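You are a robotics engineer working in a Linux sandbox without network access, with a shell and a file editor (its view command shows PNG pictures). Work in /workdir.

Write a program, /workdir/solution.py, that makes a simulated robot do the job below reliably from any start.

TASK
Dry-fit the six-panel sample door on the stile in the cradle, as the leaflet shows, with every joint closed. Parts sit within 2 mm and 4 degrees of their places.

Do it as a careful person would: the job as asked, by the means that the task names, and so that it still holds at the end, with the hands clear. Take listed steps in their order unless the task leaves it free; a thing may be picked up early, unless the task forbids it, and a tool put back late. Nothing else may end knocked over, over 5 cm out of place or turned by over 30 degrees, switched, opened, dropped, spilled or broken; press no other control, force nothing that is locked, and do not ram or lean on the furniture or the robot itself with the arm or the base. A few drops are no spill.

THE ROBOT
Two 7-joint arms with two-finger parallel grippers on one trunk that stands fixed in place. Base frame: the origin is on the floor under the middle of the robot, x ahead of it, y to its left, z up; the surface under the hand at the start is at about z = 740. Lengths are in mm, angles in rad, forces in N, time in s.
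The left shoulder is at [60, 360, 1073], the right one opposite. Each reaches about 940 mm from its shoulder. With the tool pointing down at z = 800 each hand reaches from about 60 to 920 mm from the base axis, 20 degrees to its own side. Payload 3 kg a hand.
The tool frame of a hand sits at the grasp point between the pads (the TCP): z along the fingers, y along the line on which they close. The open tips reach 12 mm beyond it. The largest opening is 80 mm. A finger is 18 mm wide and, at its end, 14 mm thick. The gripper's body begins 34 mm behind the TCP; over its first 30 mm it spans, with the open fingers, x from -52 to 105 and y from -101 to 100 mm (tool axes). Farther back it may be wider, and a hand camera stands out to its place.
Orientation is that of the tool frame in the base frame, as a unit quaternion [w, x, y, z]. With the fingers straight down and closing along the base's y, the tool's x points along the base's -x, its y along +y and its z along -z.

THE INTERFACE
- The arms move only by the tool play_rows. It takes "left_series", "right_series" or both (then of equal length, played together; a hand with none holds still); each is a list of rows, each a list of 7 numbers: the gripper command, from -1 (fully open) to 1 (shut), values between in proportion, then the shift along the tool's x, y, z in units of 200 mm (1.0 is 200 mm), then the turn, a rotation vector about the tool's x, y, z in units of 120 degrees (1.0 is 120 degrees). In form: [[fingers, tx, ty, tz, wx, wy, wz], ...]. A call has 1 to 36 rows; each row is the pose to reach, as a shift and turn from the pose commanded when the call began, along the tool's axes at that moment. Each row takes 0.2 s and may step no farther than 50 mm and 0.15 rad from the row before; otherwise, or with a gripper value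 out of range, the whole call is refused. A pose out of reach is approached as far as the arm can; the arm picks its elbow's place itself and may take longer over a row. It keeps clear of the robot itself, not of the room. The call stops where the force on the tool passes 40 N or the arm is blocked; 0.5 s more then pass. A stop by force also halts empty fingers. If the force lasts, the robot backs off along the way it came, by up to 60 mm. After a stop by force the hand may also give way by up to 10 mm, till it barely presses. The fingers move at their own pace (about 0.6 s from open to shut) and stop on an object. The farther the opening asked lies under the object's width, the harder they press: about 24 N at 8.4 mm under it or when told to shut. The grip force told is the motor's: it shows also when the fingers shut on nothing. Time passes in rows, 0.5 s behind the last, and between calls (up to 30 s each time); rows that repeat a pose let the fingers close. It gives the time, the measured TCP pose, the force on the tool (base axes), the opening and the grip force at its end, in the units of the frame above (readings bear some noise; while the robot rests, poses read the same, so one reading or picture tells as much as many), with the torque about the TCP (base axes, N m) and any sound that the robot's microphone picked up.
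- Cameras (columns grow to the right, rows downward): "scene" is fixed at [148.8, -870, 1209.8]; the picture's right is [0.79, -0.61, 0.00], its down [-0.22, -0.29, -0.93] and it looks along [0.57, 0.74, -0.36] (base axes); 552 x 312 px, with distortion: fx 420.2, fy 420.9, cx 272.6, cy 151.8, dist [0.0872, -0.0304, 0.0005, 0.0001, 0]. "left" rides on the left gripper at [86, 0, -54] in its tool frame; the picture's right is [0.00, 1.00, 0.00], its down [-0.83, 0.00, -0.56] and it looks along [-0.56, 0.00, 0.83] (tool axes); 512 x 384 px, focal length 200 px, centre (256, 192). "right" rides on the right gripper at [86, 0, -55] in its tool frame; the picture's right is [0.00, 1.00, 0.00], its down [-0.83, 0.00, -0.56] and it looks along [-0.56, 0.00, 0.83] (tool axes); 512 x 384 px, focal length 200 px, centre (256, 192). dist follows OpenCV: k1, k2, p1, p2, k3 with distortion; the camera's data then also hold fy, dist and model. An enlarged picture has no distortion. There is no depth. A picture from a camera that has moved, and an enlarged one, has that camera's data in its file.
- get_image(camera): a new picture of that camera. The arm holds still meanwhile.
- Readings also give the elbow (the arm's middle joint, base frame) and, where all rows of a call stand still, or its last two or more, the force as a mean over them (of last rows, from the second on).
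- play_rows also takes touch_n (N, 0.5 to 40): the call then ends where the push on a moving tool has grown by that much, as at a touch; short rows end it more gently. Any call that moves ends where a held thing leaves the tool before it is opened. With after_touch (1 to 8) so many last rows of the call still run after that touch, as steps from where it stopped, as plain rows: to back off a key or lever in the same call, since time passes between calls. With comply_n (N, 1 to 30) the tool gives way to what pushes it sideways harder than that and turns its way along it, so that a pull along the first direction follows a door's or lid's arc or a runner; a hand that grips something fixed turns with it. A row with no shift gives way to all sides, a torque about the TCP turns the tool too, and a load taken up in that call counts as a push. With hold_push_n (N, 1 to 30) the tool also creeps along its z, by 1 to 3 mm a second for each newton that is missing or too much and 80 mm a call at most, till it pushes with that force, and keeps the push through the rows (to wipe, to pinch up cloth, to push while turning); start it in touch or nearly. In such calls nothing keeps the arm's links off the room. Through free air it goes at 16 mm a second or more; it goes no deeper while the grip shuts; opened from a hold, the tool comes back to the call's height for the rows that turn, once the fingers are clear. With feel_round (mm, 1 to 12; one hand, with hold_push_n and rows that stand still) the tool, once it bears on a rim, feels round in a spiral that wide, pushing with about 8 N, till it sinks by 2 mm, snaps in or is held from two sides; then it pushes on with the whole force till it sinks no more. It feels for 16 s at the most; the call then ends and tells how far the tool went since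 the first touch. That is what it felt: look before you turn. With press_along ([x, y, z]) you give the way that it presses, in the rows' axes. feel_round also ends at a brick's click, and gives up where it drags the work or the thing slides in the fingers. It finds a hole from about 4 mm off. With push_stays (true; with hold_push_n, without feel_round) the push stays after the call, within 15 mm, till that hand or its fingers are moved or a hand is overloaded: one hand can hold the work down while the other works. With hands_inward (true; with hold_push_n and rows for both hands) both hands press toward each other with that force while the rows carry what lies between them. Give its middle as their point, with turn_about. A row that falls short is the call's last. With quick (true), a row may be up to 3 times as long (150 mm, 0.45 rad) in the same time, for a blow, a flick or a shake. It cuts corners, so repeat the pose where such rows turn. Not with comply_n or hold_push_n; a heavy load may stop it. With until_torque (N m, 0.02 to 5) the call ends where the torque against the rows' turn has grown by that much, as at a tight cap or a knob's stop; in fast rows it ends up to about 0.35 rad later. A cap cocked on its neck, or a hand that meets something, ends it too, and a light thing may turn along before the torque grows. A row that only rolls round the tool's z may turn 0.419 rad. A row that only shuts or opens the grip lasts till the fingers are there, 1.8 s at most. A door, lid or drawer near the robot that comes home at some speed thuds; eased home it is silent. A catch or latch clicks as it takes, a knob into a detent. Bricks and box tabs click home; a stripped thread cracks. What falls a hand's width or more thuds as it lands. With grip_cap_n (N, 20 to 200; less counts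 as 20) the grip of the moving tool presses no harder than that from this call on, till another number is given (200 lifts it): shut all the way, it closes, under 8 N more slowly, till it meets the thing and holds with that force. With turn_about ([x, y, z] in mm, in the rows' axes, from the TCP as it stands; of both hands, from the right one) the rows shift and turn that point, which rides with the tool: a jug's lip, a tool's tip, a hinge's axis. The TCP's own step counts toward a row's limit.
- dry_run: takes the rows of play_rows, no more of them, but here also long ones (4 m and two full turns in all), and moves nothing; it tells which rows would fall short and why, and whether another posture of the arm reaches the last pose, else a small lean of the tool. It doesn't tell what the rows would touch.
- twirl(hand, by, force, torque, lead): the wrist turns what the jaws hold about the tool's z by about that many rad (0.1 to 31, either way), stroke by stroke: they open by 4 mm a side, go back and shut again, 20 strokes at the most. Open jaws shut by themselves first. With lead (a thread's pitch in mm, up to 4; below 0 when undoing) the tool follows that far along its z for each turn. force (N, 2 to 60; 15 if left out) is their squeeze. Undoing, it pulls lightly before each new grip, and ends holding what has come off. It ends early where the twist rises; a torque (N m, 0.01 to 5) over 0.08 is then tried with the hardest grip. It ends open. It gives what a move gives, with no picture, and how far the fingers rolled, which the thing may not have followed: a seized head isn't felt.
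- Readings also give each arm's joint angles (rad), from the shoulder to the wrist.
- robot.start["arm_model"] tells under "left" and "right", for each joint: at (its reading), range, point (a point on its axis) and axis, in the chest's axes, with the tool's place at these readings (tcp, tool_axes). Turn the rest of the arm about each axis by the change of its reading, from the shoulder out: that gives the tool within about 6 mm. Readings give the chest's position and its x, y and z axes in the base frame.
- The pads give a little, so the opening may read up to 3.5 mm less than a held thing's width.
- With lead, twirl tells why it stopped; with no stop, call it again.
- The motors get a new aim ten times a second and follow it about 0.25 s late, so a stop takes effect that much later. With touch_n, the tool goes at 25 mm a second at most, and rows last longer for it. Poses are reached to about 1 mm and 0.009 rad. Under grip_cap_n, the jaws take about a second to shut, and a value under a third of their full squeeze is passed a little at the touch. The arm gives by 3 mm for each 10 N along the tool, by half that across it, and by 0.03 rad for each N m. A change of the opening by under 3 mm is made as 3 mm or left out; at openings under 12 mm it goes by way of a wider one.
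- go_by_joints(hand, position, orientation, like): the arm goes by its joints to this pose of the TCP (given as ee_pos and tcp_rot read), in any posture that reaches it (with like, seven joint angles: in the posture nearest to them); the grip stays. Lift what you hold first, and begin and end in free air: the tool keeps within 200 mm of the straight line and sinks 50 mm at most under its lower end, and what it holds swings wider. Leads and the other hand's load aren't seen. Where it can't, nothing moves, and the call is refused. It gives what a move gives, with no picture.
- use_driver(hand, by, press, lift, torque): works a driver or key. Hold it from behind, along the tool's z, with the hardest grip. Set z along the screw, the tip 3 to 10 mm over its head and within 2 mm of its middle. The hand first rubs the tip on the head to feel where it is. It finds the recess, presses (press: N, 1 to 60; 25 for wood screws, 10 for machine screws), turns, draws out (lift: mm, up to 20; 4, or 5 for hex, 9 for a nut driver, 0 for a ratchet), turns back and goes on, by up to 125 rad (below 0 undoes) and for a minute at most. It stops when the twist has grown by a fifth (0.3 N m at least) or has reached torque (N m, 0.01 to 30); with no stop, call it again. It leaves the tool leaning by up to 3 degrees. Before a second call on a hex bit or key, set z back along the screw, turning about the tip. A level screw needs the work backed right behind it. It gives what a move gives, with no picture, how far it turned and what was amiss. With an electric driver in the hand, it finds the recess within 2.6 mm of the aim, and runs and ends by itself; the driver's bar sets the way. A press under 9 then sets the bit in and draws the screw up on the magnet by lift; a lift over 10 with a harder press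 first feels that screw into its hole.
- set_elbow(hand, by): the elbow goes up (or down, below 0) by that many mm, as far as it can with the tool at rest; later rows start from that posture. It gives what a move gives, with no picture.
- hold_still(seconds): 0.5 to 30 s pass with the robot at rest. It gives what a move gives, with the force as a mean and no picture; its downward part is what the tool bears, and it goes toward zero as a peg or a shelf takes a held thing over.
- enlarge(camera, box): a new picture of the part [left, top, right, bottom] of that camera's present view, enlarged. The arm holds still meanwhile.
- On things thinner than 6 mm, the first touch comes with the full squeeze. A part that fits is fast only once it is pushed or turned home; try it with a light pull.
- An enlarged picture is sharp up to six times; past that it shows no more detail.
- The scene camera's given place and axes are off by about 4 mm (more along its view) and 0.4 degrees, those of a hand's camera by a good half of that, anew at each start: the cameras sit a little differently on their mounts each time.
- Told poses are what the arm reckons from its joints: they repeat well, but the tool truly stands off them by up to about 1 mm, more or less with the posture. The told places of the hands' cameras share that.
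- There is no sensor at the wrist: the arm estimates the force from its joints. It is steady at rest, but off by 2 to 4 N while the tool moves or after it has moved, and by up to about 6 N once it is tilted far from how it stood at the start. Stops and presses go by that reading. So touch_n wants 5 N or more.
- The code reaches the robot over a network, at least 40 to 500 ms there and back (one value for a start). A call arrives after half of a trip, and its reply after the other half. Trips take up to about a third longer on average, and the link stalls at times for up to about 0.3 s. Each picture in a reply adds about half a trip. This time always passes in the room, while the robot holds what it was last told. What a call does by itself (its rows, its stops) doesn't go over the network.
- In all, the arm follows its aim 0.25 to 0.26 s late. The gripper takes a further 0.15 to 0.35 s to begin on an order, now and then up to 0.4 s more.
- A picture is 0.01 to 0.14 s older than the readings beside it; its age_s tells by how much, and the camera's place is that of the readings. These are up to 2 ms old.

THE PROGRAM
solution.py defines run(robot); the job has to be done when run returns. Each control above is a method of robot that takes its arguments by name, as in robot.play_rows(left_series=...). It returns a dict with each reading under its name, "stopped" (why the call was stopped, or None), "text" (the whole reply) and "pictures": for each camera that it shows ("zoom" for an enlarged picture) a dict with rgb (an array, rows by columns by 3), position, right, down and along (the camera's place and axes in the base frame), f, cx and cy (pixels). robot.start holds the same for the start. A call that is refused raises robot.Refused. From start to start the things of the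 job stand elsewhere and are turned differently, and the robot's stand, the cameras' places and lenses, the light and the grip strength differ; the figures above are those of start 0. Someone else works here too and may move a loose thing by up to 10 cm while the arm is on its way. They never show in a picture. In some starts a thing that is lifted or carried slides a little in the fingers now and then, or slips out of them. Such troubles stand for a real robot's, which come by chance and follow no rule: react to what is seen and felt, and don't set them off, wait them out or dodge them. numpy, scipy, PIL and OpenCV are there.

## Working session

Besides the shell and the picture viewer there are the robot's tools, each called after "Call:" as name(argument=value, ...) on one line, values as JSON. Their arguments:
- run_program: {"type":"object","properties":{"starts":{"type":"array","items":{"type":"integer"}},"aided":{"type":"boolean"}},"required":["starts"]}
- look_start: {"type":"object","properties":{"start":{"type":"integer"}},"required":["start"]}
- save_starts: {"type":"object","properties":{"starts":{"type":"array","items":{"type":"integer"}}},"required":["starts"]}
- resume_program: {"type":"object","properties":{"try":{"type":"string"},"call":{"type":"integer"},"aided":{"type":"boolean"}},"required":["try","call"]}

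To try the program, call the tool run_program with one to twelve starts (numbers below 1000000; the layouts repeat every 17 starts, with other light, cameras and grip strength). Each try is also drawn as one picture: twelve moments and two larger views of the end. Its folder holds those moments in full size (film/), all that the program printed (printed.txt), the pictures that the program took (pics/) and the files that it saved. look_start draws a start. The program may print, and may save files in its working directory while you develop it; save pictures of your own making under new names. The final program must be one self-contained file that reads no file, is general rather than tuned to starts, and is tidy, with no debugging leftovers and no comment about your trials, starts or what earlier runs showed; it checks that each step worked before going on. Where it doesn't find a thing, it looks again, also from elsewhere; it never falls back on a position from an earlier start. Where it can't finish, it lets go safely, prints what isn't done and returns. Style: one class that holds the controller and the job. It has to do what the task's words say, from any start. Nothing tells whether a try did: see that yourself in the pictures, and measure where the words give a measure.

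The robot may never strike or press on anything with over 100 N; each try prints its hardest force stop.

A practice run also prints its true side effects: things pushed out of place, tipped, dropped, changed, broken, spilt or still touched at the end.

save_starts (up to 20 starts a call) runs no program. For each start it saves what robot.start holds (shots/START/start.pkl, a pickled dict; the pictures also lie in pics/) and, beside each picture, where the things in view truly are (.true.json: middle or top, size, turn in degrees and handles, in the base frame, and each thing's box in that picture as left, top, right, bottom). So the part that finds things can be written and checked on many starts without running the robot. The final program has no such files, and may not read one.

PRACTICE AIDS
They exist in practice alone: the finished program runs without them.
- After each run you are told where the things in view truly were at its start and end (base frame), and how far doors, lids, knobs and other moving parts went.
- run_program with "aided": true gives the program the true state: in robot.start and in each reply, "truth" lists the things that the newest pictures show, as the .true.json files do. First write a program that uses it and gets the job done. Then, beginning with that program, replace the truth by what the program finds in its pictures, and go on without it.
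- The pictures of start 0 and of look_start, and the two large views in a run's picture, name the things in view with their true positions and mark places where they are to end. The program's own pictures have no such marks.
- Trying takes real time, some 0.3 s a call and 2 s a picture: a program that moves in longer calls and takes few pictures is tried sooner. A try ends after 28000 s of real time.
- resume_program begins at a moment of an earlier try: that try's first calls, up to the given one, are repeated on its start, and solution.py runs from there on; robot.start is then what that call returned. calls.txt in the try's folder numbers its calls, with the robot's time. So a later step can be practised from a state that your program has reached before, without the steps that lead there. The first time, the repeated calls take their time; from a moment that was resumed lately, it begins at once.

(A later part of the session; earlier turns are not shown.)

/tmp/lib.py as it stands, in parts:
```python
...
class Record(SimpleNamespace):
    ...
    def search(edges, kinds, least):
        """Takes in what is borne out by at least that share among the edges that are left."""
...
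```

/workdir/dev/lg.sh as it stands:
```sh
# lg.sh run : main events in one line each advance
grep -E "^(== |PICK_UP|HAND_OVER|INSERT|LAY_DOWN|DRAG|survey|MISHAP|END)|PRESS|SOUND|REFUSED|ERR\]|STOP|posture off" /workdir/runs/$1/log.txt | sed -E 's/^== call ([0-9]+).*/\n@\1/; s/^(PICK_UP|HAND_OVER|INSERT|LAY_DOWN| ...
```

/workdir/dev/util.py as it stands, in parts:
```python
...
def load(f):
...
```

```bash
cd /workdir; cp dev/final1.py solution.py; bash dev/lg.sh 031_start108 | fold -w 220
```

```text
 @0 survey | @148 DRAG l shortM stop5 | @235 survey pk l shortM lay l shortM stop8 | @330 pk l lockR lay l lockR stop8 | @363 pk l lockR | @384 in l lockR | @421 pk l bottomR | @441 in l bottomR | @479 pk r topR | @506 i
n r topR | @555 pk l friezeR | @581 ho l friezeR | @618 in r friezeR | @653 pk r medP | @678 ho r medP | @715 in l medP | @775 pk l longP ERR longP ov39 | @804 ho l longP ERR longP ov40 ERR longP ov42 | @844 ho l longP |
 @880 in r longP | @950 pk r shortP ERR shortP ov54 MISHAP the short panel is not where it should be  | @962 survey DRAG r longP stop5 | @1452 survey DRAG l stile stop5 | @1931 survey pk r stile lay r stile stop8 SOUND h
eard: thud, thud, thud | @2425 pk r shortP ERR shortP ov67 MISHAP the short panel is not where it should be  | @2434 survey DRAG r shortP stop5 | @2888 survey ERR shortP ov69 ERR shortP ov70 ERR shortP ov71 ERR shortP ov
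72 pk r shortP | @3397 in r shortP | @3469 pk l shortM | @3493 ho l shortM | @3529 in r shortM | @3591 pk l medM MISHAP the medium muntin slipped out of the left hand  | @3609 survey ERR medM ov87 pk l medM | @4090 ho l 
medM | @4122 in r medM | @4191 DRAG r longM stop5 | @4209 survey DRAG r longM stop5 | @4693 survey DRAG l longM stop5 | @5174 survey pk l stile lay l stile stop8 | @5682 END real 6105 cpu 1211 MB 882 
```

View /workdir/runs/031_start108/film.png

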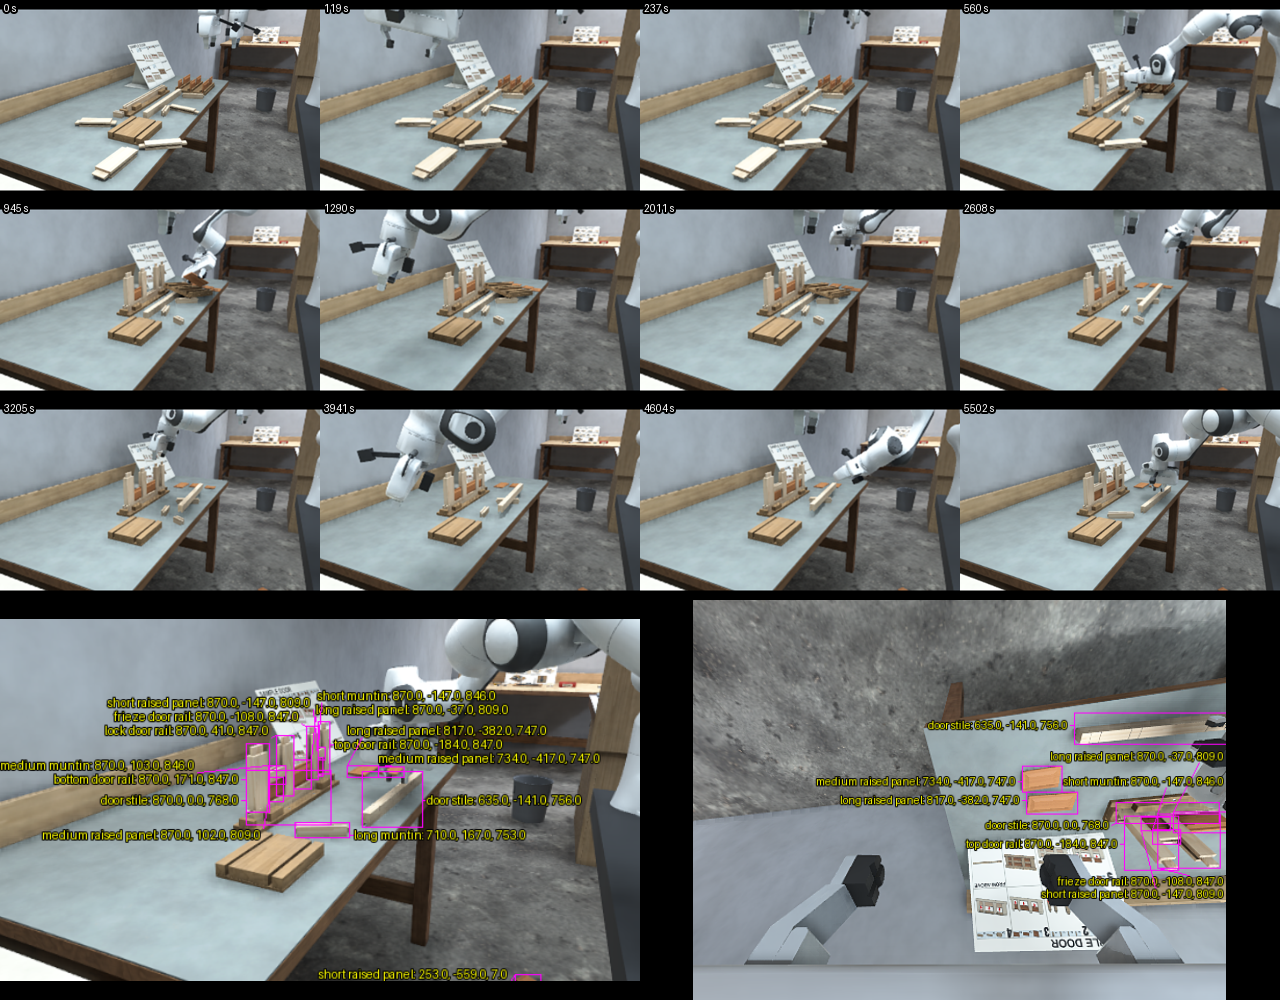

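```bash
cd /workdir; awk '/^== call 653/,/^== call 1452/' runs/031_start108/log.txt | cut -c1-260; ls runs/031_start108/film
```

```text
== call 653 t=679 real=858 fitted=5
PICK_UP right medP ax1 at[26.  0. 11.] z[ 0.  -0.9 -0.5] c0.8 lean0
 see medP (715.0 -295.4 778.3|90.0 0.1 0.5) [true [715.0, -295.0, 779.0] y-90.0 t0] d 0.3/0.8 cam 1.2 sh0.98 ov32 0s
 CLOSE_ON right medP
  #666 play_rows right {'touch_n': 10} F [0.2, -0.2, -2.6] [ 715.1 -266.5  790.8] 
== call 678 t=714 real=897 fitted=5
HAND_OVER right medP ax2 at[-10.   0.  -0.] z[0.3 1.  0. ] c2.5
 see medP (703.6 62.7 879.1|-159.2 -27.7 -22.8) [true [704.0, 63.0, 879.0] y21.0 t35] d 1.2/3.0 cam 0.8 0.7 sh0.97 ov33,34 0s
 CLOSE_ON left medP
  #699 play_rows left {'touch_n': 10} F [0.4, 1.2, -0.6] [712.2  68.7 875.1] 
 LET_GO right gap12.9 grip44 F[1.2, 0.4, -0.6]
== call 715 t=753 real=952 fitted=5
INSERT left medP ax2 at[-10.  -0.  -0.] z[1.  0.3 0. ] c2.4 rel72
 #729 play_rows left {'touch_n': 9} F [1.1, -0.6, -2.5] [867.4  91.7 965.3] 
 see medP (871.0 101.9 963.9|89.7 0.5 -179.7) [true [870.0, 103.0, 964.0] y-90.0 t179] d 1.6/0.5 cam 1.7 sh0.95 ov35 0s
 #742 play_rows left {'touch_n': 9} F [1.0, -0.6, -2.7] [867.   91.7 942.7] 
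 see medP (870.1 102.7 943.9|90.1 0.3 179.9) [true [869.0, 103.0, 944.0] y-90.0 t180] d 1.8/0.3 cam 1.7 sh0.93 ov36 0s
 #755 play_rows left {'touch_n': 9} F [-1.0, -2.0, -3.0] [867.   91.5 880. ] 
 LET_GO left gap60.2 grip45 F[-1.0, -2.0, -3.0]
 SEAT_HOME medP from 72.0
  see medP (870.4 102.5 808.1|-90.1 0.1 -0.0) [true [870.0, 103.0, 809.0] y-90.0 t180] d 0.3/0.1 cam 0.5 sh0.82 ov37 1s
== call 775 t=819 real=1082 fitted=6
PICK_UP left longP ax1 at[42.  0. 11.] z[ 0.1 -0.5 -0.9] c1.0 lean0
 see longP (641.0 -310.6 777.7|91.0 -0.3 -4.4) [true [640.0, -310.0, 779.0] y-90.0 t0] d 0.7/1.1 cam 0.3 sh0.63 ov38 0s
 CLOSE_ON left longP
  #792 play_rows left {'touch_n': 10} F [1.9, -0.6, -0.2] [ 639.  -266.9  792. ] 
 see longP (638.3 -303.8 849.5|90.4 -1.7 -2.5) [true [640.0, -304.0, 835.0] y-88.0 t20 ERR] d 6.4/2.6 cam 0.5 sh0.92 ov39 0s
== call 804 t=863 real=1165 fitted=6
HAND_OVER left longP ax2 at[0. 0. 0.] z[0.3 1.  0. ] c2.5
 see longP (694.7 -73.1 875.5|51.8 -31.2 -51.4) [true [697.0, -84.0, 869.0] y-126.0 t62 ERR] d 0.6/0.1 cam 0.5 0.4 sh0.57 ov40,41 1s
 see longP (694.7 -73.1 875.5|51.8 -31.2 -51.4) [true [697.0, -84.0, 869.0] y-126.0 t62 ERR] d 0.0/0.0 cam 0.2 0.3 sh0.57 ov42,43 5s
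 see longP (697.1 -81.3 868.0|54.8 -30.6 -53.2) [true [697.0, -83.0, 868.0] y-126.0 t62] d 12.0/2.7 cam 0.9 1.1 0.1 sh0.71 ov44,45,46 9s
== call 844 t=897 real=1273 fitted=6
HAND_OVER left longP ax2 at[12.  0.  0.] z[0.3 1.  0. ] c2.4
 see longP (631.3 -81.9 867.1|50.9 -31.3 -53.6) [true [632.0, -82.0, 867.0] y-129.0 t60] d 2.2/3.0 cam 1.2 0.7 sh0.91 ov47,48 0s
 CLOSE_ON right longP
  #864 play_rows right {'touch_n': 10} F [2.2, 0.0, -0.9] [637.4 -76.9 874.5] 
 LET_GO left gap12.9 grip45 F[-0.3, -0.1, 0.7]
== call 880 t=944 real=1366 fitted=6
INSERT right longP ax2 at[12. -0.  0.] z[ 1.  -0.3  0. ] c2.4 rel72
 #891 play_rows right {'touch_n': 9} F [1.7, -2.2, 0.2] [867.2 -48.3 965.2] 
 see longP (869.5 -36.7 964.5|-90.2 0.2 -0.9) [true [869.0, -37.0, 965.0] y90.0 t1] d 0.9/1.2 cam 0.5 0.5 sh0.93 ov49,50 0s
 #914 play_rows right {'touch_n': 9} F [1.7, -1.5, -0.7] [868.  -47.8 943.3] 
 see longP (870.4 -37.0 943.8|-90.1 -0.1 0.3) [true [870.0, -37.0, 944.0] y90.0 t0] d 0.8/0.4 cam 0.6 0.7 sh0.94 ov51,52 0s
 #934 play_rows right {'touch_n': 9} F [2.9, -2.2, -1.1] [868.1 -48.4 879.8] 
 LET_GO right gap60.2 grip45 F[2.9, -2.2, -1.1]
 SEAT_HOME longP from 71.9
  see longP (870.0 -36.7 808.3|-90.3 -0.1 0.2) [true [870.0, -37.0, 809.0] y90.0 t0] d 0.6/0.3 cam 1.5 sh0.89 ov53 1s
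== call 950 t=1015 real=1509 fitted=7
PICK_UP right shortP ax1 at[  9.   0. -11.] z[-0.   0.5 -0.9] c0.6 lean0
 see shortP (640.3 -429.8 778.6|-90.1 -0.2 179.9) [true [650.0, -402.0, 747.0] y-106.0 t90 ERR] d 0.0/0.0 cam 1.0 sh0.03 ov54 0s
MISHAP the short panel is not where it should be 
== call 962 t=1036 real=1542 fitted=7
survey (array([ 640.25, -429.8 ,  778.61]),)
lacking ['panel holder', 'long muntin'] rail holder[730 346 753] cradle[870   0 768] stile[870   0 767] leaflet[1059 -420  878] bottomR[871 171 846] lockR[870  41 846] topR[ 870 -184  846] medM[713 109 753] medP[871 103 808] shortM[617 190 752] friezeR[ 870 -1
EXAMINE stile
 see stile (763.6 0.8 756.3|-90.3 -0.2 -176.5) [true [764.0, 0.0, 756.0] y-90.0 t177] d 0.8/0.9 cam 0.5 0.7 sh0.83 ov55,56 1s
DRAG right longP o20.0 [10. 15.][20. 30.] z[ 0.  0. -1.]
 see longP (794.6 -412.3 749.4|-91.9 -0.4 -98.4) [true [795.0, -412.0, 749.0] y-92.0 t82] d 0.9/0.7 cam 0.5 sh0.87 ov57 0s
 #1449 play_rows right {'touch_n': 5} F [0.1, -0.1, 1.0] [ 790.9 -411.4  768.1] STOP stopped in row 6 (right hand): the force on the tool changed by as much as was asked; the commanded pose now l
 #1450 play_rows right {'hold_push_n': 7} F [-0.2, -3.1, 6.8] [ 801.5 -396.6  766.8] 
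 #1451 play_rows right {'hold_push_n': 7} F [-2.9, -0.2, 9.5] [ 812.1 -381.1  766.6] 
== call 1452 t=1498 real=2139 fitted=7
00_0s.png
01_119s.png
02_237s.png
03_560s.png
04_945s.png
05_1290s.png
06_2011s.png
07_2608s.png
08_3205s.png
09_3941s.png
10_4604s.png
11_5502s.png
```

```bash
cd /workdir/runs/031_start108; python3 - <<'E'
import cv2,numpy as np
ims=[cv2.resize(cv2.imread(f'ov/{k}.jpg'),(768,576)) for k in (32,38,39,54)]
cv2.imwrite('/tmp/a.png',np.vstack([np.hstack(ims[:2]),np.hstack(ims[2:])]))
E
sed -n 775,806p calls.txt | tr '\n' ';'
```

```text
775 819.8 s enlarge;776 832.3 s go_by_joints;777 833.5 s go_by_joints;778 834.9 s go_by_joints;779 836.1 s go_by_joints;780 838.2 s go_by_joints;781 840.6 s play_rows;782 842.9 s go_by_joints;783 844.4 s go_by_joints;784 845.9 s go_by_joints;785 847.0 s hold_still;786 847.1 s get_image;787 847.2 s enlarge;788 847.4 s enlarge;789 847.5 s enlarge;790 847.7 s enlarge;791 849.8 s play_rows;792 852.8 s play_rows;793 853.7 s play_rows;794 854.7 s play_rows;795 855.7 s play_rows;796 857.7 s play_rows;797 859.6 s play_rows;798 861.8 s play_rows;799 862.9 s hold_still;800 863.0 s get_image;801 863.1 s enlarge;802 863.2 s enlarge;803 863.4 s enlarge;804 863.5 s enlarge;805 865.6 s go_by_joints;806 867.2 s go_by_joints;
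```

View /tmp/a.png

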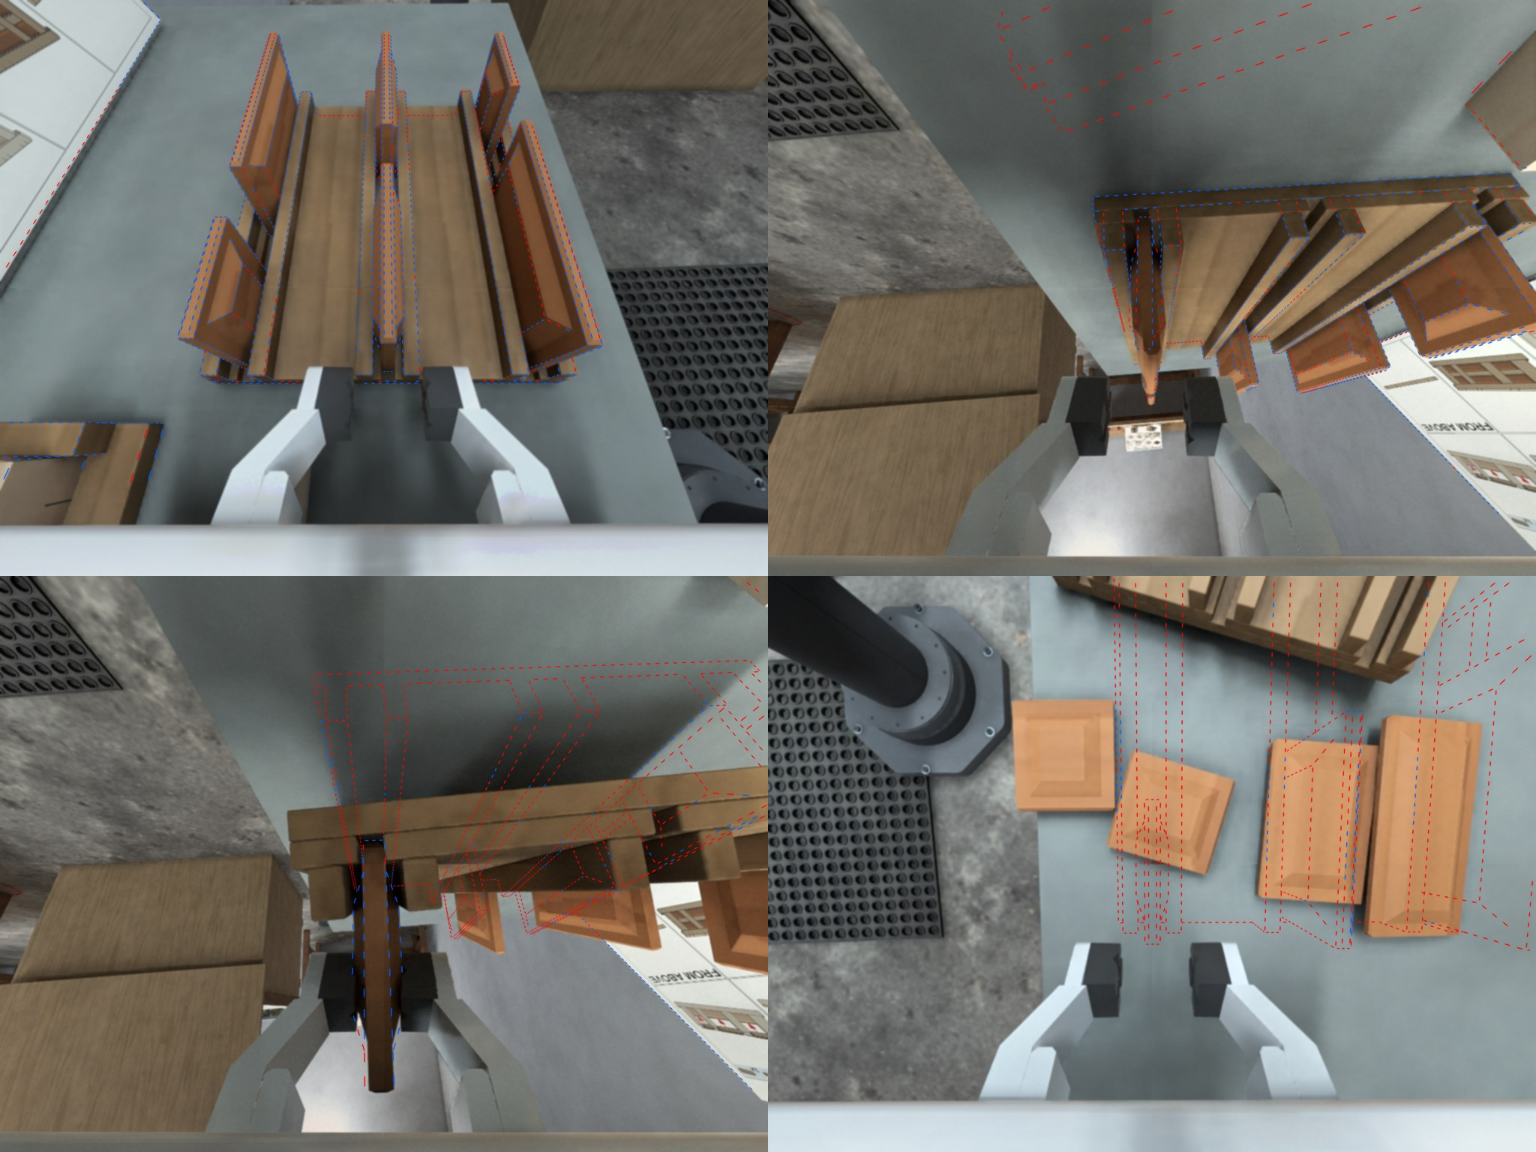

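```bash
cd /workdir; python3 - <<'E'
import glob,re,numpy as np
rows=[]
for f in sorted(glob.glob('runs/0[23]*/log.txt')):
    L=open(f).read().split('\n')
    for i,l in enumerate(L):
        if l.startswith('PICK_UP') and re.search(r' (med|long|short)P ',l):
            for m in L[i+1:i+4]:
                g=re.search(r'see (\w+) \(([-\d.]+) ([-\d.]+) ([-\d.]+)\|([-\d.]+) ([-\d.]+) ([-\d.]+)\) \[true \[([-\d.]+), ([-\d.]+), ([-\d.]+)\] y([-\d.]+) t(\d+).*sh([\d.]+)',m)
                if g:
                    x,y,z,yaw,p,r,tx,ty,tz,tyaw,tt,sh=map(float,g.groups()[1:])
                    if abs(tz-779)<2 and sh>.6:
                        r=(r+90)%180-90; dy=(yaw-tyaw+90)%180-90
                        a=np.radians(tyaw); lat=-(x-tx)*np.sin(a)+(y-ty)*np.cos(a)
                        rows.append((abs(r),abs(dy),abs(lat),tt,sh,f.split('/')[1],l[8:60]))
                    break
print(len(rows)); A=np.array([r[:5] for r in rows])
for k,n in enumerate(('roll','yaw','lat','true tilt')): print(n,np.percentile(A[:,k],[50,90,97,100]).round(2))
for r in sorted(rows)[::-1][:14]: print([round(v,2) if isinstance(v,float) else v for v in r])
E
for r in 102 103 106 107; do echo; echo $r; bash dev/lg.sh 031_start$r | fold -w 230; done
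```

```text
159
roll [0.1 0.3 0.5 4.4]
yaw [0.1  0.5  0.55 1.  ]
lat [0.3  0.99 1.8  3.08]
true tilt [0. 0. 0. 0.]
[4.4, 1.0, np.float64(1.0), 0.0, 0.63, '031_start108', 'left longP ax1 at[42.  0. 11.] z[ 0.1 -0.5 -0.9] c1.']
[0.6, 0.2, np.float64(1.12), 0.0, 0.92, '024_start77', 'right medP ax1 at[-13.   0.  11.] z[ 0.  -0.2 -1. ] ']
[0.6, 0.2, np.float64(0.23), 0.0, 0.85, '024_start77', 'right longP ax1 at[42.  0. 11.] z[ 0.1 -0.3 -1. ] c1']
[0.5, 0.1, np.float64(0.79), 0.0, 0.93, '031_start107', 'left longP ax1 at[28.  0. 11.] z[ 0.3 -0.4 -0.9] c1.']
[0.5, 0.1, np.float64(0.5), 0.0, 0.87, '024_start84', 'left medP ax1 at[13.  0. 11.] z[ 0.  -0.3 -1. ] c0.8']
[0.5, 0.0, np.float64(0.1), 0.0, 0.84, '025_start76', 'left longP ax1 at[14.  0. 11.] z[ 0.   0.3 -1. ] c0.']
[0.5, 0.0, np.float64(0.0), 0.0, 0.98, '031_start108', 'right medP ax1 at[26.  0. 11.] z[ 0.  -0.9 -0.5] c0.']
[0.4, 0.5, np.float64(2.4), 0.0, 0.87, '020_start52', 'right shortP ax1 at[ 9.  0. 11.] z[-0.   0.5 -0.9] c']
[0.4, 0.2, np.float64(0.46), 0.0, 0.9, '024_start77', 'right shortP ax1 at[ 0.  0. 11.] z[ 0.  -0.3 -1. ] c']
[0.4, 0.1, np.float64(0.47), 0.0, 0.97, '031_start102', 'right longP ax1 at[-28.   0.  11.] z[ 0.2  0.5 -0.9]']
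[0.4, 0.1, np.float64(0.2), 0.0, 0.88, '024_start84', 'left longP ax1 at[-14.   0.  11.] z[-0.   0.3 -1. ] ']
[0.4, 0.3, np.float64(0.4), 0.0, 0.98, '020_start58', 'right shortP ax1 at[  9.   0. -11.] z[-0.   0.5 -0.9']
[0.3, 1.0, np.float64(1.3), 0.0, 0.87, '024_start82', 'right longP ax1 at[14.  0. 11.] z[ 0.1 -0.2 -1. ] c0']
[0.3, 0.5, np.float64(0.69), 0.0, 0.88, '020_start54', 'right shortP ax1 at[ 9.  0. 11.] z[ 0.1  0.5 -0.9] c']

102
 @0 survey | @147 pk r stile lay r stile | @266 survey DRAG l topR stop5 | @336 survey DRAG l bottomR stop5 | @430 survey ERR bottomR ov17 DRAG l topR stop5 | @508 survey pk l topR lay l topR ERR topR ov23 | @620 survey DRAG l loc
kR stop5 | @691 survey DRAG l lockR stop5 | @765 survey DRAG r lockR stop5 | @842 survey DRAG r lockR ERR lockR ov27 stop5 | @918 survey pk r lockR | @995 in r lockR | @1057 pk l friezeR | @1084 in l friezeR | @1119 pk l bottomR M
ISHAP the bottom rail has been moved  | @1129 survey pk l topR | @1211 ho l topR | @1243 in r topR | @1308 pk l bottomR | @1332 in l bottomR | @1386 pk r shortP | @1411 in r shortP | @1496 pk r medP | @1523 ho r medP | @1558 in l 
medP | @1622 pk r longP | @1647 ho r longP | @1681 in l longP | @1754 pk r shortM | @1778 in r shortM | @1868 pk l medM | @1895 in l medM ERR medM ov88 | @1980 pk r longM | @2008 in r longM | @2095 pk r shortP MISHAP the short pan
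el has been moved  | @2107 survey pk r shortP | @2180 in r shortP | @2245 in r shortP | @2316 pk r longP | @2343 in r longP | @2415 pk r medP | @2440 ho r medP | @2477 in l medP refused posture off [-0.02 -0.01  0.04  0.04  0.12  
0.   -0.15] | @2554 pk r stile | @2581 in r stile SOUND case 0 (0.0 1.2 0.0|-0.7 0.0 0.0) | @2704 pk l stile | @2732 in l stile SOUND case 1 (0.0 1.2 0.0|-0.7 0.0 0.0) | @2907 pk l stile | @2932 in l stile stop9 END real 3776 cpu 
264 MB 489 

103
 @0 survey | @127 pk l stile | @250 in l stile refused | @317 pk l stile lay l stile | @351 pk l topR | @374 in l topR | @426 pk l friezeR | @452 in l friezeR | @490 pk l lockR | @514 in l lockR | @556 pk l bottomR | @580 ho l bot
tomR | @617 ho r bottomR | @652 in l bottomR | @708 pk r medP | @734 ho r medP | @770 in l medP | @844 pk r longP | @870 ho r longP | @907 in l longP | @966 pk r shortP | @990 ho r shortP | @1027 in l shortP | @1112 pk r shortM | 
@1136 in r shortM | @1205 pk l longM | @1232 in l longM | @1304 DRAG r medM stop5 #1319 play_rows right {'hold_push_n': 7} F [1.8, -0.9, -0.3] [ 544.8 -186.8  778.4] STOP stopped in  | @1320 survey DRAG r medM stop5 #1384 play_row
s right {'hold_push_n': 7} F [1.2, 0.2, -1.9] [ 550.1 -196.   778.3] STOP stopped in r | @1386 survey DRAG r medM stop5 | @1450 survey pk l medM | @1519 in l medM | @1590 pk r shortP | @1616 in r shortP | @1685 pk l longP ERR long
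P ov90 | @1713 in l longP | @1793 pk r medP | @1816 ho r medP | @1852 in l medP | @1927 pk l stile | @1951 in l stile SOUND case 0 (0.0 1.2 0.0|-0.7 0.0 0.0) | @2048 pk l stile | @2071 in l stile SOUND case 1 (0.0 1.2 0.0|0.7 0.0 
0.0) | @2251 pk l stile | @2276 in l stile stop9 END real 3296 cpu 152 MB 554 

106
 @0 survey | @142 pk l lockR lay l lockR stop8 | @259 pk l topR | @284 in l topR | @332 pk l stile lay l stile stop8 | @369 pk l friezeR | @393 in l friezeR stop9 | @476 survey pk l lockR | @551 in l lockR | @600 pk l bottomR | @6
24 ho l bottomR | @660 ho r bottomR | @695 in l bottomR | @762 pk l longP | @783 in l longP | @867 pk r medP | @891 ho r medP | @926 in l medP | @1014 pk r shortP | @1042 ho r shortP | @1078 in l shortP | @1134 pk l medM | @1161 i
n l medM | @1245 pk l longM | @1268 in l longM | @1337 pk l shortM | @1358 in l shortM | @1425 pk r medP | @1452 ho r medP | @1489 in l medP | @1576 pk r longP | @1599 ho r longP | @1634 in l longP | @1701 pk r shortP | @1726 in r
 shortP | @1801 pk l stile | @1824 in l stile SOUND case 0 (0.0 1.2 0.0|0.7 0.0 0.0) | @1944 pk l stile | @1967 in l stile SOUND case 1 (0.0 1.2 0.0|0.7 0.0 0.0) | @2144 pk l stile | @2170 in l stile stop9 END real 3484 cpu 128 MB
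 482 

107
 @0 survey | @127 pk l stile lay l stile | @263 survey DRAG l lockR stop5 | @338 survey DRAG l stile stop5 | @411 survey pk l stile | @492 in l stile refused refused stop9 stop9 refused refused refused stop9 PRESS stile [ 0.7 15.5
] stop15 | @798 pk l topR | @822 in l topR | @863 pk l friezeR | @889 in l friezeR | @938 pk l lockR | @959 in l lockR | @1012 pk l bottomR | @1041 in l bottomR | @1110 pk r medP | @1136 ho r medP | @1173 in l medP PRESS medP [-0.
09  1.1 ] stop15 | @1266 pk r longP | @1291 ho r longP | @1325 in l longP | @1385 pk r shortP | @1412 ho r shortP | @1450 in l shortP | @1522 pk l medM | @1549 in l medM | @1619 pk r shortM | @1647 in r shortM | @1717 pk l longM |
 @1744 in l longM | @1814 pk l medP | @1841 in l medP posture off [ 0.    0.01  0.02 -0.02  0.16  0.01 -0.16] | @1908 pk r shortP MISHAP the short panel has been moved  | @1919 survey pk r shortP ERR shortP ov112 | @2006 in r shor
tP | @2091 pk l longP | @2120 in l longP | @2187 pk l stile | @2213 in l stile SOUND case 0 (0.0 1.2 0.0|0.7 0.0 0.0) | @2309 pk l stile | @2335 in l stile SOUND case 1 (0.0 1.2 0.0|-0.7 0.0 0.0) | @2454 pk l stile | @2479 in l st
ile stop9 END real 3303 cpu 157 MB 467 
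```

```bash
cd /workdir/dev; python3 - <<'E'
import glob,pickle,numpy as np
from scipy.spatial.transform import Rotation as R
for f in sorted(glob.glob('../runs/031_start108/st/at_*'),key=lambda f:int(f.split('at_')[1].split('_')[0]))[1:5]:
    d=pickle.load(open(f,'rb')); print(f)
    for t in d['things']:
        if 'panel' in t['kind']: print('  ',t['kind'],t['pose'][:3,3].round(1),R.from_matrix(t['pose'][:3,:3]).as_euler('ZYX',degrees=True).round(1))
E
awk '/^== call 1304/,/^== call 1519/' ../runs/031_start103/log.txt | cut -c1-330; awk '/^== call 492/,/^== call 798/' ../runs/031_start107/log.txt | cut -c1-250
```

```text
../runs/031_start108/st/at_148_135.2.pkl
   panel holder [ 715.2 -355.7  753.3] [90.  -0.2 -0.1]
   medium panel [ 715.2 -295.1  778.4] [89.9  0.1 -0.3]
   medium panel [ 715.2 -414.8  778.6] [90.  -0.1 -0.1]
   long panel [ 641.6 -310.2  777.5] [90.   0.1 -4.7]
   short panel [ 790.1 -280.1  778.9] [ 90.    0.  179.7]
   long panel [ 790.  -399.7  778.8] [-90.    0.    0.2]
   short panel [ 640.3 -429.8  778.6] [-90.1  -0.2 179.9]
../runs/031_start108/st/at_235_217.9.pkl
   panel holder [ 715.2 -355.7  753.3] [90.  -0.2 -0.1]
   medium panel [ 715.2 -295.1  778.4] [89.9  0.1 -0.3]
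   medium panel [ 715.2 -414.8  778.6] [90.  -0.1 -0.1]
   long panel [ 641.6 -310.2  777.5] [90.   0.1 -4.7]
   short panel [ 790.1 -280.1  778.9] [ 90.    0.  179.7]
   long panel [ 790.  -399.7  778.8] [-90.    0.    0.2]
   short panel [ 640.3 -429.8  778.6] [-90.1  -0.2 179.9]
../runs/031_start108/st/at_330_314.7.pkl
   panel holder [ 715.2 -355.7  753.3] [90.  -0.2 -0.1]
   medium panel [ 715.2 -295.1  778.4] [89.9  0.1 -0.3]
   medium panel [ 715.2 -414.8  778.6] [90.  -0.1 -0.1]
   long panel [ 641.6 -310.2  777.5] [90.   0.1 -4.7]
   short panel [ 790.1 -280.1  778.9] [ 90.    0.  179.7]
   long panel [ 790.  -399.7  778.8] [-90.    0.    0.2]
   short panel [ 640.3 -429.8  778.6] [-90.1  -0.2 179.9]
../runs/031_start108/st/at_363_353.2.pkl
   panel holder [ 715.2 -355.7  753.3] [90.  -0.2 -0.1]
   medium panel [ 715.2 -295.1  778.4] [89.9  0.1 -0.3]
   medium panel [ 715.2 -414.8  778.6] [90.  -0.1 -0.1]
   long panel [ 641.6 -310.2  777.5] [90.   0.1 -4.7]
   short panel [ 790.1 -280.1  778.9] [ 90.    0.  179.7]
   long panel [ 790.  -399.7  778.8] [-90.    0.    0.2]
   short panel [ 640.3 -429.8  778.6] [-90.1  -0.2 179.9]
== call 1304 t=1403 real=2057 fitted=10
DRAG right medM o20.0 [ 0. 90.][ 0. 90.] z[ 0.  0. -1.]
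 see medM (545.3 -255.0 752.5|91.0 0.0 179.3) [true [545.0, -255.0, 753.0] y-89.0 t0] d 0.2/0.8 cam 0.7 sh0.96 ov75 0s
 #1317 play_rows right {'touch_n': 5} F [1.2, 0.0, -1.0] [ 544.8 -254.4  778.5] STOP stopped in row 7 (right hand): the force on the tool changed by as much as was asked; the commanded pose now l
 #1318 play_rows right {'hold_push_n': 7} F [2.4, -4.1, 5.8] [ 545.9 -210.8  778.7] 
 #1319 play_rows right {'hold_push_n': 7} F [1.8, -0.9, -0.3] [ 544.8 -186.8  778.4] STOP stopped in row 14 (right hand): the force on the tool passed its limit at 40 N (the readings are from after th
== call 1320 t=1431 real=2076 fitted=10
survey (array([ 545.16, -186.75,  752.46]),)
lacking [] panel holder[ 666 -255  753] stile[820 100 767] cradle[820 100 768] rail holder[680 445 753] leaflet[1010 -320  878] stile[667 115 757] bottomR[821 271 846] friezeR[820  -8 846] lockR[821 141 846] topR[820 -84 846] longP[820  63 808] longM[820  63 845] longP[ 591 -209  779] medP[821 203 808] medP[ 666 -314  778] medM[
DRAG right medM o20.0 [ 0. 60.][ 0. 60.] z[ 0.  0. -1.]
 see medM (549.5 -198.4 752.2|90.8 -0.5 179.1) [true [548.0, -199.0, 753.0] y-89.0 t0] d 1.4/0.2 cam 0.9 sh0.98 ov76 0s
 #1383 play_rows right {'touch_n': 5} F [1.2, -1.4, -0.5] [ 548.8 -198.7  778.3] STOP stopped in row 7 (right hand): the force on the tool changed by as much as was asked; the commanded pose now l
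 #1384 play_rows right {'hold_push_n': 7} F [1.2, 0.2, -1.9] [ 550.1 -196.   778.3] STOP stopped in row 9 (right hand): the force on the tool passed its limit at 40 N (the readings are from after the
 #1385 play_rows right {'hold_push_n': 7} F [1.5, -1.5, 7.4] [ 550.9 -165.3  778.4] 
== call 1386 t=1502 real=2140 fitted=10
survey (array([ 550.84, -165.22,  752.23]),)
lacking [] panel holder[ 666 -254  754] stile[820 100 767] cradle[820 100 768] rail holder[680 445 753] leaflet[1010 -320  878] stile[667 114 757] bottomR[821 271 846] friezeR[820  -8 846] lockR[821 141 846] topR[820 -84 846] longP[820  63 808] longM[820  63 845] longP[ 591 -210  779] medP[821 203 808] medP[ 665 -315  779] medM[
DRAG right medM o20.0 [ 0. 30.][ 0. 30.] z[ 0.  0. -1.]
 see medM (550.2 -170.9 752.8|90.8 -0.5 179.4) [true [550.0, -172.0, 753.0] y-90.0 t0] d 0.8/0.4 cam 1.0 sh0.98 ov77 0s
 #1448 play_rows right {'touch_n': 5} F [2.1, 1.0, -0.2] [ 550.4 -171.3  779. ] STOP stopped in row 6 (right hand): the force on the tool changed by as much as was asked; the commanded pose now l
 #1449 play_rows right {'hold_push_n': 7} F [1.3, -3.2, 9.0] [ 551.4 -141.5  778.8] 
== call 1450 t=1568 real=2206 fitted=10
survey (array([ 551.32, -141.47,  752.85]),)
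lacking [] panel holder[ 666 -255  752] stile[821 100 768] cradle[820 100 768] rail holder[680 445 753] leaflet[1010 -320  878] stile[667 115 756] bottomR[821 271 847] friezeR[820  -8 847] lockR[821 141 847] topR[820 -84 847] longP[820  63 808] longM[820  63 846] longP[ 591 -210  778] medP[821 203 808] medP[ 666 -315  778] medM[
PICK_UP left medM ax1 at[16.  0. -5.] z[ 0.  -0.3 -1. ] c0.7 lean0
 see medM (550.4 -144.9 752.5|90.4 -0.0 179.6) [true [550.0, -145.0, 753.0] y-89.0 t0] d 0.6/0.4 cam 1.6 sh0.97 ov78 0s
 CLOSE_ON left medM
  #1507 play_rows left {'touch_n': 10} F [0.0, -1.7, -0.2] [ 550.3 -128.1  760.6] 
== call 1519 t=1633 real=2273 fitted=10
== call 492 t=507 real=603 fitted=0
INSERT left stile ax1 at[-60.   0.  13.] z[ 0.  0. -1.] c0.5 rel0
 #500 play_rows left {'touch_n': 9} F [1.1, -0.2, -0.3] [819.8 159.9 807.8] 
 #517 REFUSED go_by_joints it found no way there; nothing moved right [ 0.89  0.65 -0.55  1.79 -0.75  0.11  1.28] other [820. 160. 808.]
 see stile (819.6 100.5 788.1|-89.9 2.0 -1.6) [true [820.0, 100.0, 789.0] y-90.0 t3] d 3.5/2.4 cam 0.5 1.1 1.4 sh0.92 ov16,17,18 0s
 #535 REFUSED go_by_joints it found no way there; nothing moved right [ 0.89  0.64 -0.54  1.79 -0.76  0.11  1.28] other [820. 159. 809.]
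 see stile (820.0 99.1 791.4|-90.0 0.2 0.5) [true [820.0, 100.0, 793.0] y-90.0 t0] d 1.7/0.7 cam 0.6 1.3 1.5 sh0.95 ov19,20,21 0s
 #565 play_rows left {'touch_n': 9} F [-0.1, -1.6, 0.8] [818.9 160.1 795.5] STOP stopped in row 11 (left hand): the force on the tool changed by as much as was asked; the commanded pose now l
 DRAW_OUT left to 31.0
 see stile (820.3 101.0 789.8|-90.5 2.0 1.7) [true [821.0, 101.0, 791.0] y-90.0 t2] d 2.7/2.5 cam 1.0 1.9 1.4 sh0.89 ov22,23,24 1s
 see stile (820.6 98.7 791.4|-89.7 0.1 0.7) [true [820.0, 99.0, 792.0] y-90.0 t1] d 1.1/0.9 cam 1.0 1.3 1.4 sh0.88 ov25,26,27 1s
 see stile (819.8 100.8 790.9|-90.0 0.0 -0.0) [true [820.0, 101.0, 792.0] y-90.0 t2] d 1.2/0.2 cam 0.9 1.4 1.4 sh0.89 ov28,29,30 1s
 #652 play_rows left {'touch_n': 9} F [1.5, -0.8, 0.2] [819.7 159.3 801.4] STOP stopped in row 8 (left hand): the force on the tool changed by as much as was asked; the commanded pose now li
 DRAW_OUT left to 31.0
 #667 REFUSED go_by_joints it found no way there; nothing moved right [ 0.9   0.68 -0.43  1.74 -1.31  0.13 -0.19] other [820. 160. 809.]
 #669 REFUSED go_by_joints it found no way there; nothing moved right [ 0.8   0.75 -0.36  1.74 -1.18  0.16  0.54] other [820. 160. 809.]
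 see stile (819.5 100.0 790.0|-89.9 2.0 -0.6) [true [820.0, 100.0, 791.0] y-90.0 t2] d 3.1/1.9 cam 0.6 1.0 1.6 sh0.87 ov31,32,33 1s
 see stile (820.9 99.4 790.8|-90.0 0.4 0.5) [true [821.0, 99.0, 792.0] y-90.0 t1] d 1.2/0.7 cam 0.7 1.4 1.6 sh0.88 ov34,35,36 1s
 #725 REFUSED go_by_joints it found no way there; nothing moved right [ 0.89  0.58 -0.35  1.74 -1.68  0.28 -0.66] other [821. 160. 808.]
 see stile (820.5 100.1 791.0|-90.0 0.0 -0.1) [true [821.0, 100.0, 792.0] y-90.0 t2] d 0.8/0.2 cam 0.7 1.4 1.5 sh0.86 ov37,38,39 1s
 #744 play_rows left {'touch_n': 9} F [-0.9, 0.7, 1.2] [820.3 158.5 790.4] STOP stopped in row 12 (left hand): the force on the tool changed by as much as was asked; the commanded pose now l
 LET_GO left gap21.4 grip44 F[-0.9, 0.7, 1.2]
 SEAT_HOME stile from 7.3
  see stile (819.9 97.6 775.6|-90.3 -2.5 0.4) [true [820.0, 97.0, 777.0] y-90.0 t2] d 9.3/2.6 cam 0.7 1.3 sh0.96 ov40,41 0s
  PRESS stile [ 0.7 15.5]
   #777 play_rows right {'touch_n': 15} F [-1.4, -2.1, 3.8] [821.1 -50.2 814.6] STOP stopped in row 11 (right hand): the force on the tool changed by as much as was asked; the commanded pose now 
   #778 play_rows right {'hold_push_n': 10} F [-6.6, -3.5, 10.5] [820.7 -45.6 798.5] 
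  see stile (820.0 99.2 766.3|-90.1 -0.0 0.2) [true [820.0, 100.0, 768.0] y-90.0 t0] d 0.8/0.2 cam 0.6 1.1 sh0.99 ov42,43 0s
== call 798 t=802 real=1005 fitted=1
```

```bash
cd /workdir/dev; cat p1_geom.py | sed -n 1,96p; sed -n 1,60p mock.py
```

```text
"""Dry-fits the six-panel sample door on the stile in the cradle.

Lengths are in mm, angles in rad. A pose is a 4 x 4 matrix. A part's own frame has x along the
stiles, y through the door's thickness and z up, as the part stands in the finished door.
"""
import functools
import itertools
from types import SimpleNamespace

import cv2
import numpy as np
from scipy.sparse.csgraph import dijkstra
from scipy.spatial import ConvexHull
from scipy.spatial.transform import Rotation

HANDS = ("left", "right")
OTHER = dict(zip(HANDS, HANDS[::-1]))
UP = np.array([0.0, 0.0, 1.0])
rad = np.radians
inv = np.linalg.inv


# ---------------------------------------------------------------- poses

def length(v):
    return np.linalg.norm(v, axis=-1)


def unit(v):
    return v / np.maximum(length(v), 1e-9)[..., None]


def rot(axis, angle):
    """Rotation matrices about the coordinate axis 0, 1 or 2."""
    angle = np.asarray(angle, float)
    i, j = (axis + 1) % 3, (axis + 2) % 3
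    R = np.zeros(angle.shape + (3, 3))
    R[..., axis, axis] = 1
    R[..., i, i] = R[..., j, j] = np.cos(angle)
    R[..., j, i] = np.sin(angle)
    R[..., i, j] = -np.sin(angle)
    return R


def frame(R=np.eye(3), p=(0, 0, 0)):
    R, p = np.asarray(R, float), np.asarray(p, float)
    T = np.zeros(np.broadcast_shapes(R.shape[:-2], p.shape[:-1]) + (4, 4))
    T[..., :3, :3], T[..., :3, 3], T[..., 3, 3] = R, p, 1
    return T


def shift(x=0.0, y=0.0, z=0.0):
    return frame(p=(x, y, z))


def turn(axis, degrees):
    return frame(rot(axis, rad(degrees)))


def from_twist(v):
    return frame(Rotation.from_rotvec(v[3:]).as_matrix(), v[:3])


def to_twist(T):
    return np.r_[T[:3, 3], Rotation.from_matrix(T[:3, :3]).as_rotvec()]


def apply(T, points):
    return points @ np.swapaxes(T[..., :3, :3], -1, -2) + (T[..., None, :3, 3] if T.ndim > 2 else T[:3, 3])


def apart(A, B):
    """Distance and angle in degrees between two poses."""
    v = to_twist(inv(A) @ B)
    return length(v[:3]), np.degrees(length(v[3:]))


def between(A, B, share):
    return A @ from_twist(to_twist(inv(A) @ B) * share)


def waypoints(corners):
    """Ten points on each of the two legs between three corners."""
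    return np.concatenate([np.linspace(corners[..., k, :], corners[..., k + 1, :], 10, axis=-2) for k in (0, 1)], -2)


def level(T):
    """The pose with its z turned upright."""
    return frame(rot(2, np.arctan2(T[1, 0], T[0, 0])), T[:3, 3])


def slides(pivot, xs, zs, angles):
    """Moves in the x-z plane of pivot: shifts, and turns about its y."""
    return [pivot @ shift(x, 0, z) @ turn(1, angle) @ inv(pivot) for x, z, angle in itertools.product(xs, zs, angles)]


from util import *
def world(L):
    T=truthof(L); W=[make_thing(k,P) for k,P in pickle.load(open(f'data/W{L}.pkl','rb'))]
    out=[t for t in fromtruth(T) if t.kind!='cradle']
    for w in W:
        if w.kind=='cradle':
            w.pose=frame(rot(2,-np.pi/2),np.r_[(w.pose[:2,3]/10).round()*10,768]); out.append(w)
        elif w.kind=='leaflet': out.append(w)
        elif sum(t.kind==w.kind for t in out)<STOCK[w.kind] and not any(length(t.pose[:3,3]-w.pose[:3,3])<8 and t.kind==w.kind for t in out):
            t=min(T,key=lambda t:length(w.pose[:3,3]-t['centre']))
            if length(w.pose[:3,3]-t['centre'])<5: w.pose[:3,3]=t['centre']
            out.append(w)
    if not any(t.kind=='leaflet' for t in out): out.append(make_thing('leaflet',shift(1040,-420,876)@turn(2,-90)))
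    return out
class R0:
    start={}
    for h in HANDS:
        q=DoorFitter.PARKED; T=link_poses(h,q)[2]; x,y,z,w=Rotation.from_matrix(T[:3,:3]).as_quat()
        start.update({f'{h}_tcp_rot':[w,x,y,z],f'{h}_ee_pos':T[:3,3],f'{h}_joint angles':q,f'{h}_finger_gap':80})
def gd(g,pose): return f"ax{abs(g.tool[:3,1]).argmax()} at{(g.tool[:3,3]+PAD*g.tool[:3,2]).round()} z{(pose@g.tool)[:3,2].round(1)}"

class Robot(R0):
    class Refused(Exception): pass
class Mock(DoorFitter):
    def __init__(s,L): super().__init__(Robot); s.L=L; s.log=[]; s.legs=0
    def put(s,h,q):
        T=link_poses(h,q)[2]; x,y,z,w=Rotation.from_matrix(T[:3,:3]).as_quat()
        s.readings.update({f'{h}_tcp_rot':[w,x,y,z],f'{h}_ee_pos':T[:3,3],f'{h}_joint angles':q})
        for hand,(t,g) in s.held.items(): t.pose=s.tool(hand)@g
    def force(s,h,T):
        x,y,z,w=Rotation.from_matrix(T[:3,:3]).as_quat(); s.readings.update({f'{h}_tcp_rot':[w,x,y,z],f'{h}_ee_pos':T[:3,3]})
        for hand,(t,g) in s.held.items(): t.pose=s.tool(hand)@g
    def call(s,name,**a):
        if name=='go_by_joints': s.put(a['hand'],np.array(a['like'])); s.legs+=1
        return {'stopped':None}
    def move(s,h,*poses,**k):
        for T in poses:
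            q,c=postures(h,T); d=np.where(np.isfinite(c),length(q-s.joints(h)),np.inf)
            if np.isinf(d.min()): s.log.append('!unreach'); s.put(h,s.joints(h)); s.aim[h]=T; s.force(h,T); continue
            s.put(h,q[d.argmin()]); s.aim[h]=T
        return True
    def set_fingers(s,h,o):
        s.opening[h]=o; s.readings[f'{h}_finger_gap']=o or s.next_width
    next_width=0
    def close_on(s,h,t,g): s.next_width=g.width; super().close_on(h,t,g); s.next_width=0
    def picture(s,h): return 1
    def track(s,*a,**k): return 1
    def check_hold(s,h): return True
    def examine(s,t): t.examined=True
    def sort_rails(s): pass
    def survey(s,spot=None):
        if not s.things: s.things=world(s.L)
        else: s.log.append('S' if spot is None else '')
        s.behind=None
    def seat_home(s,place,t,h=0):
        t.pose=s.seat(place); v=s.joint_views(t,t.pose[:3,3]); s.log.append(f'h{h:.0f}'+('' if v else '!noview'))
        if PRESS:
            n=s.legs; s.press(place,t,0,3)
            if n==s.legs: s.log.append('!nopress')
        s.fitted[place]=t
```

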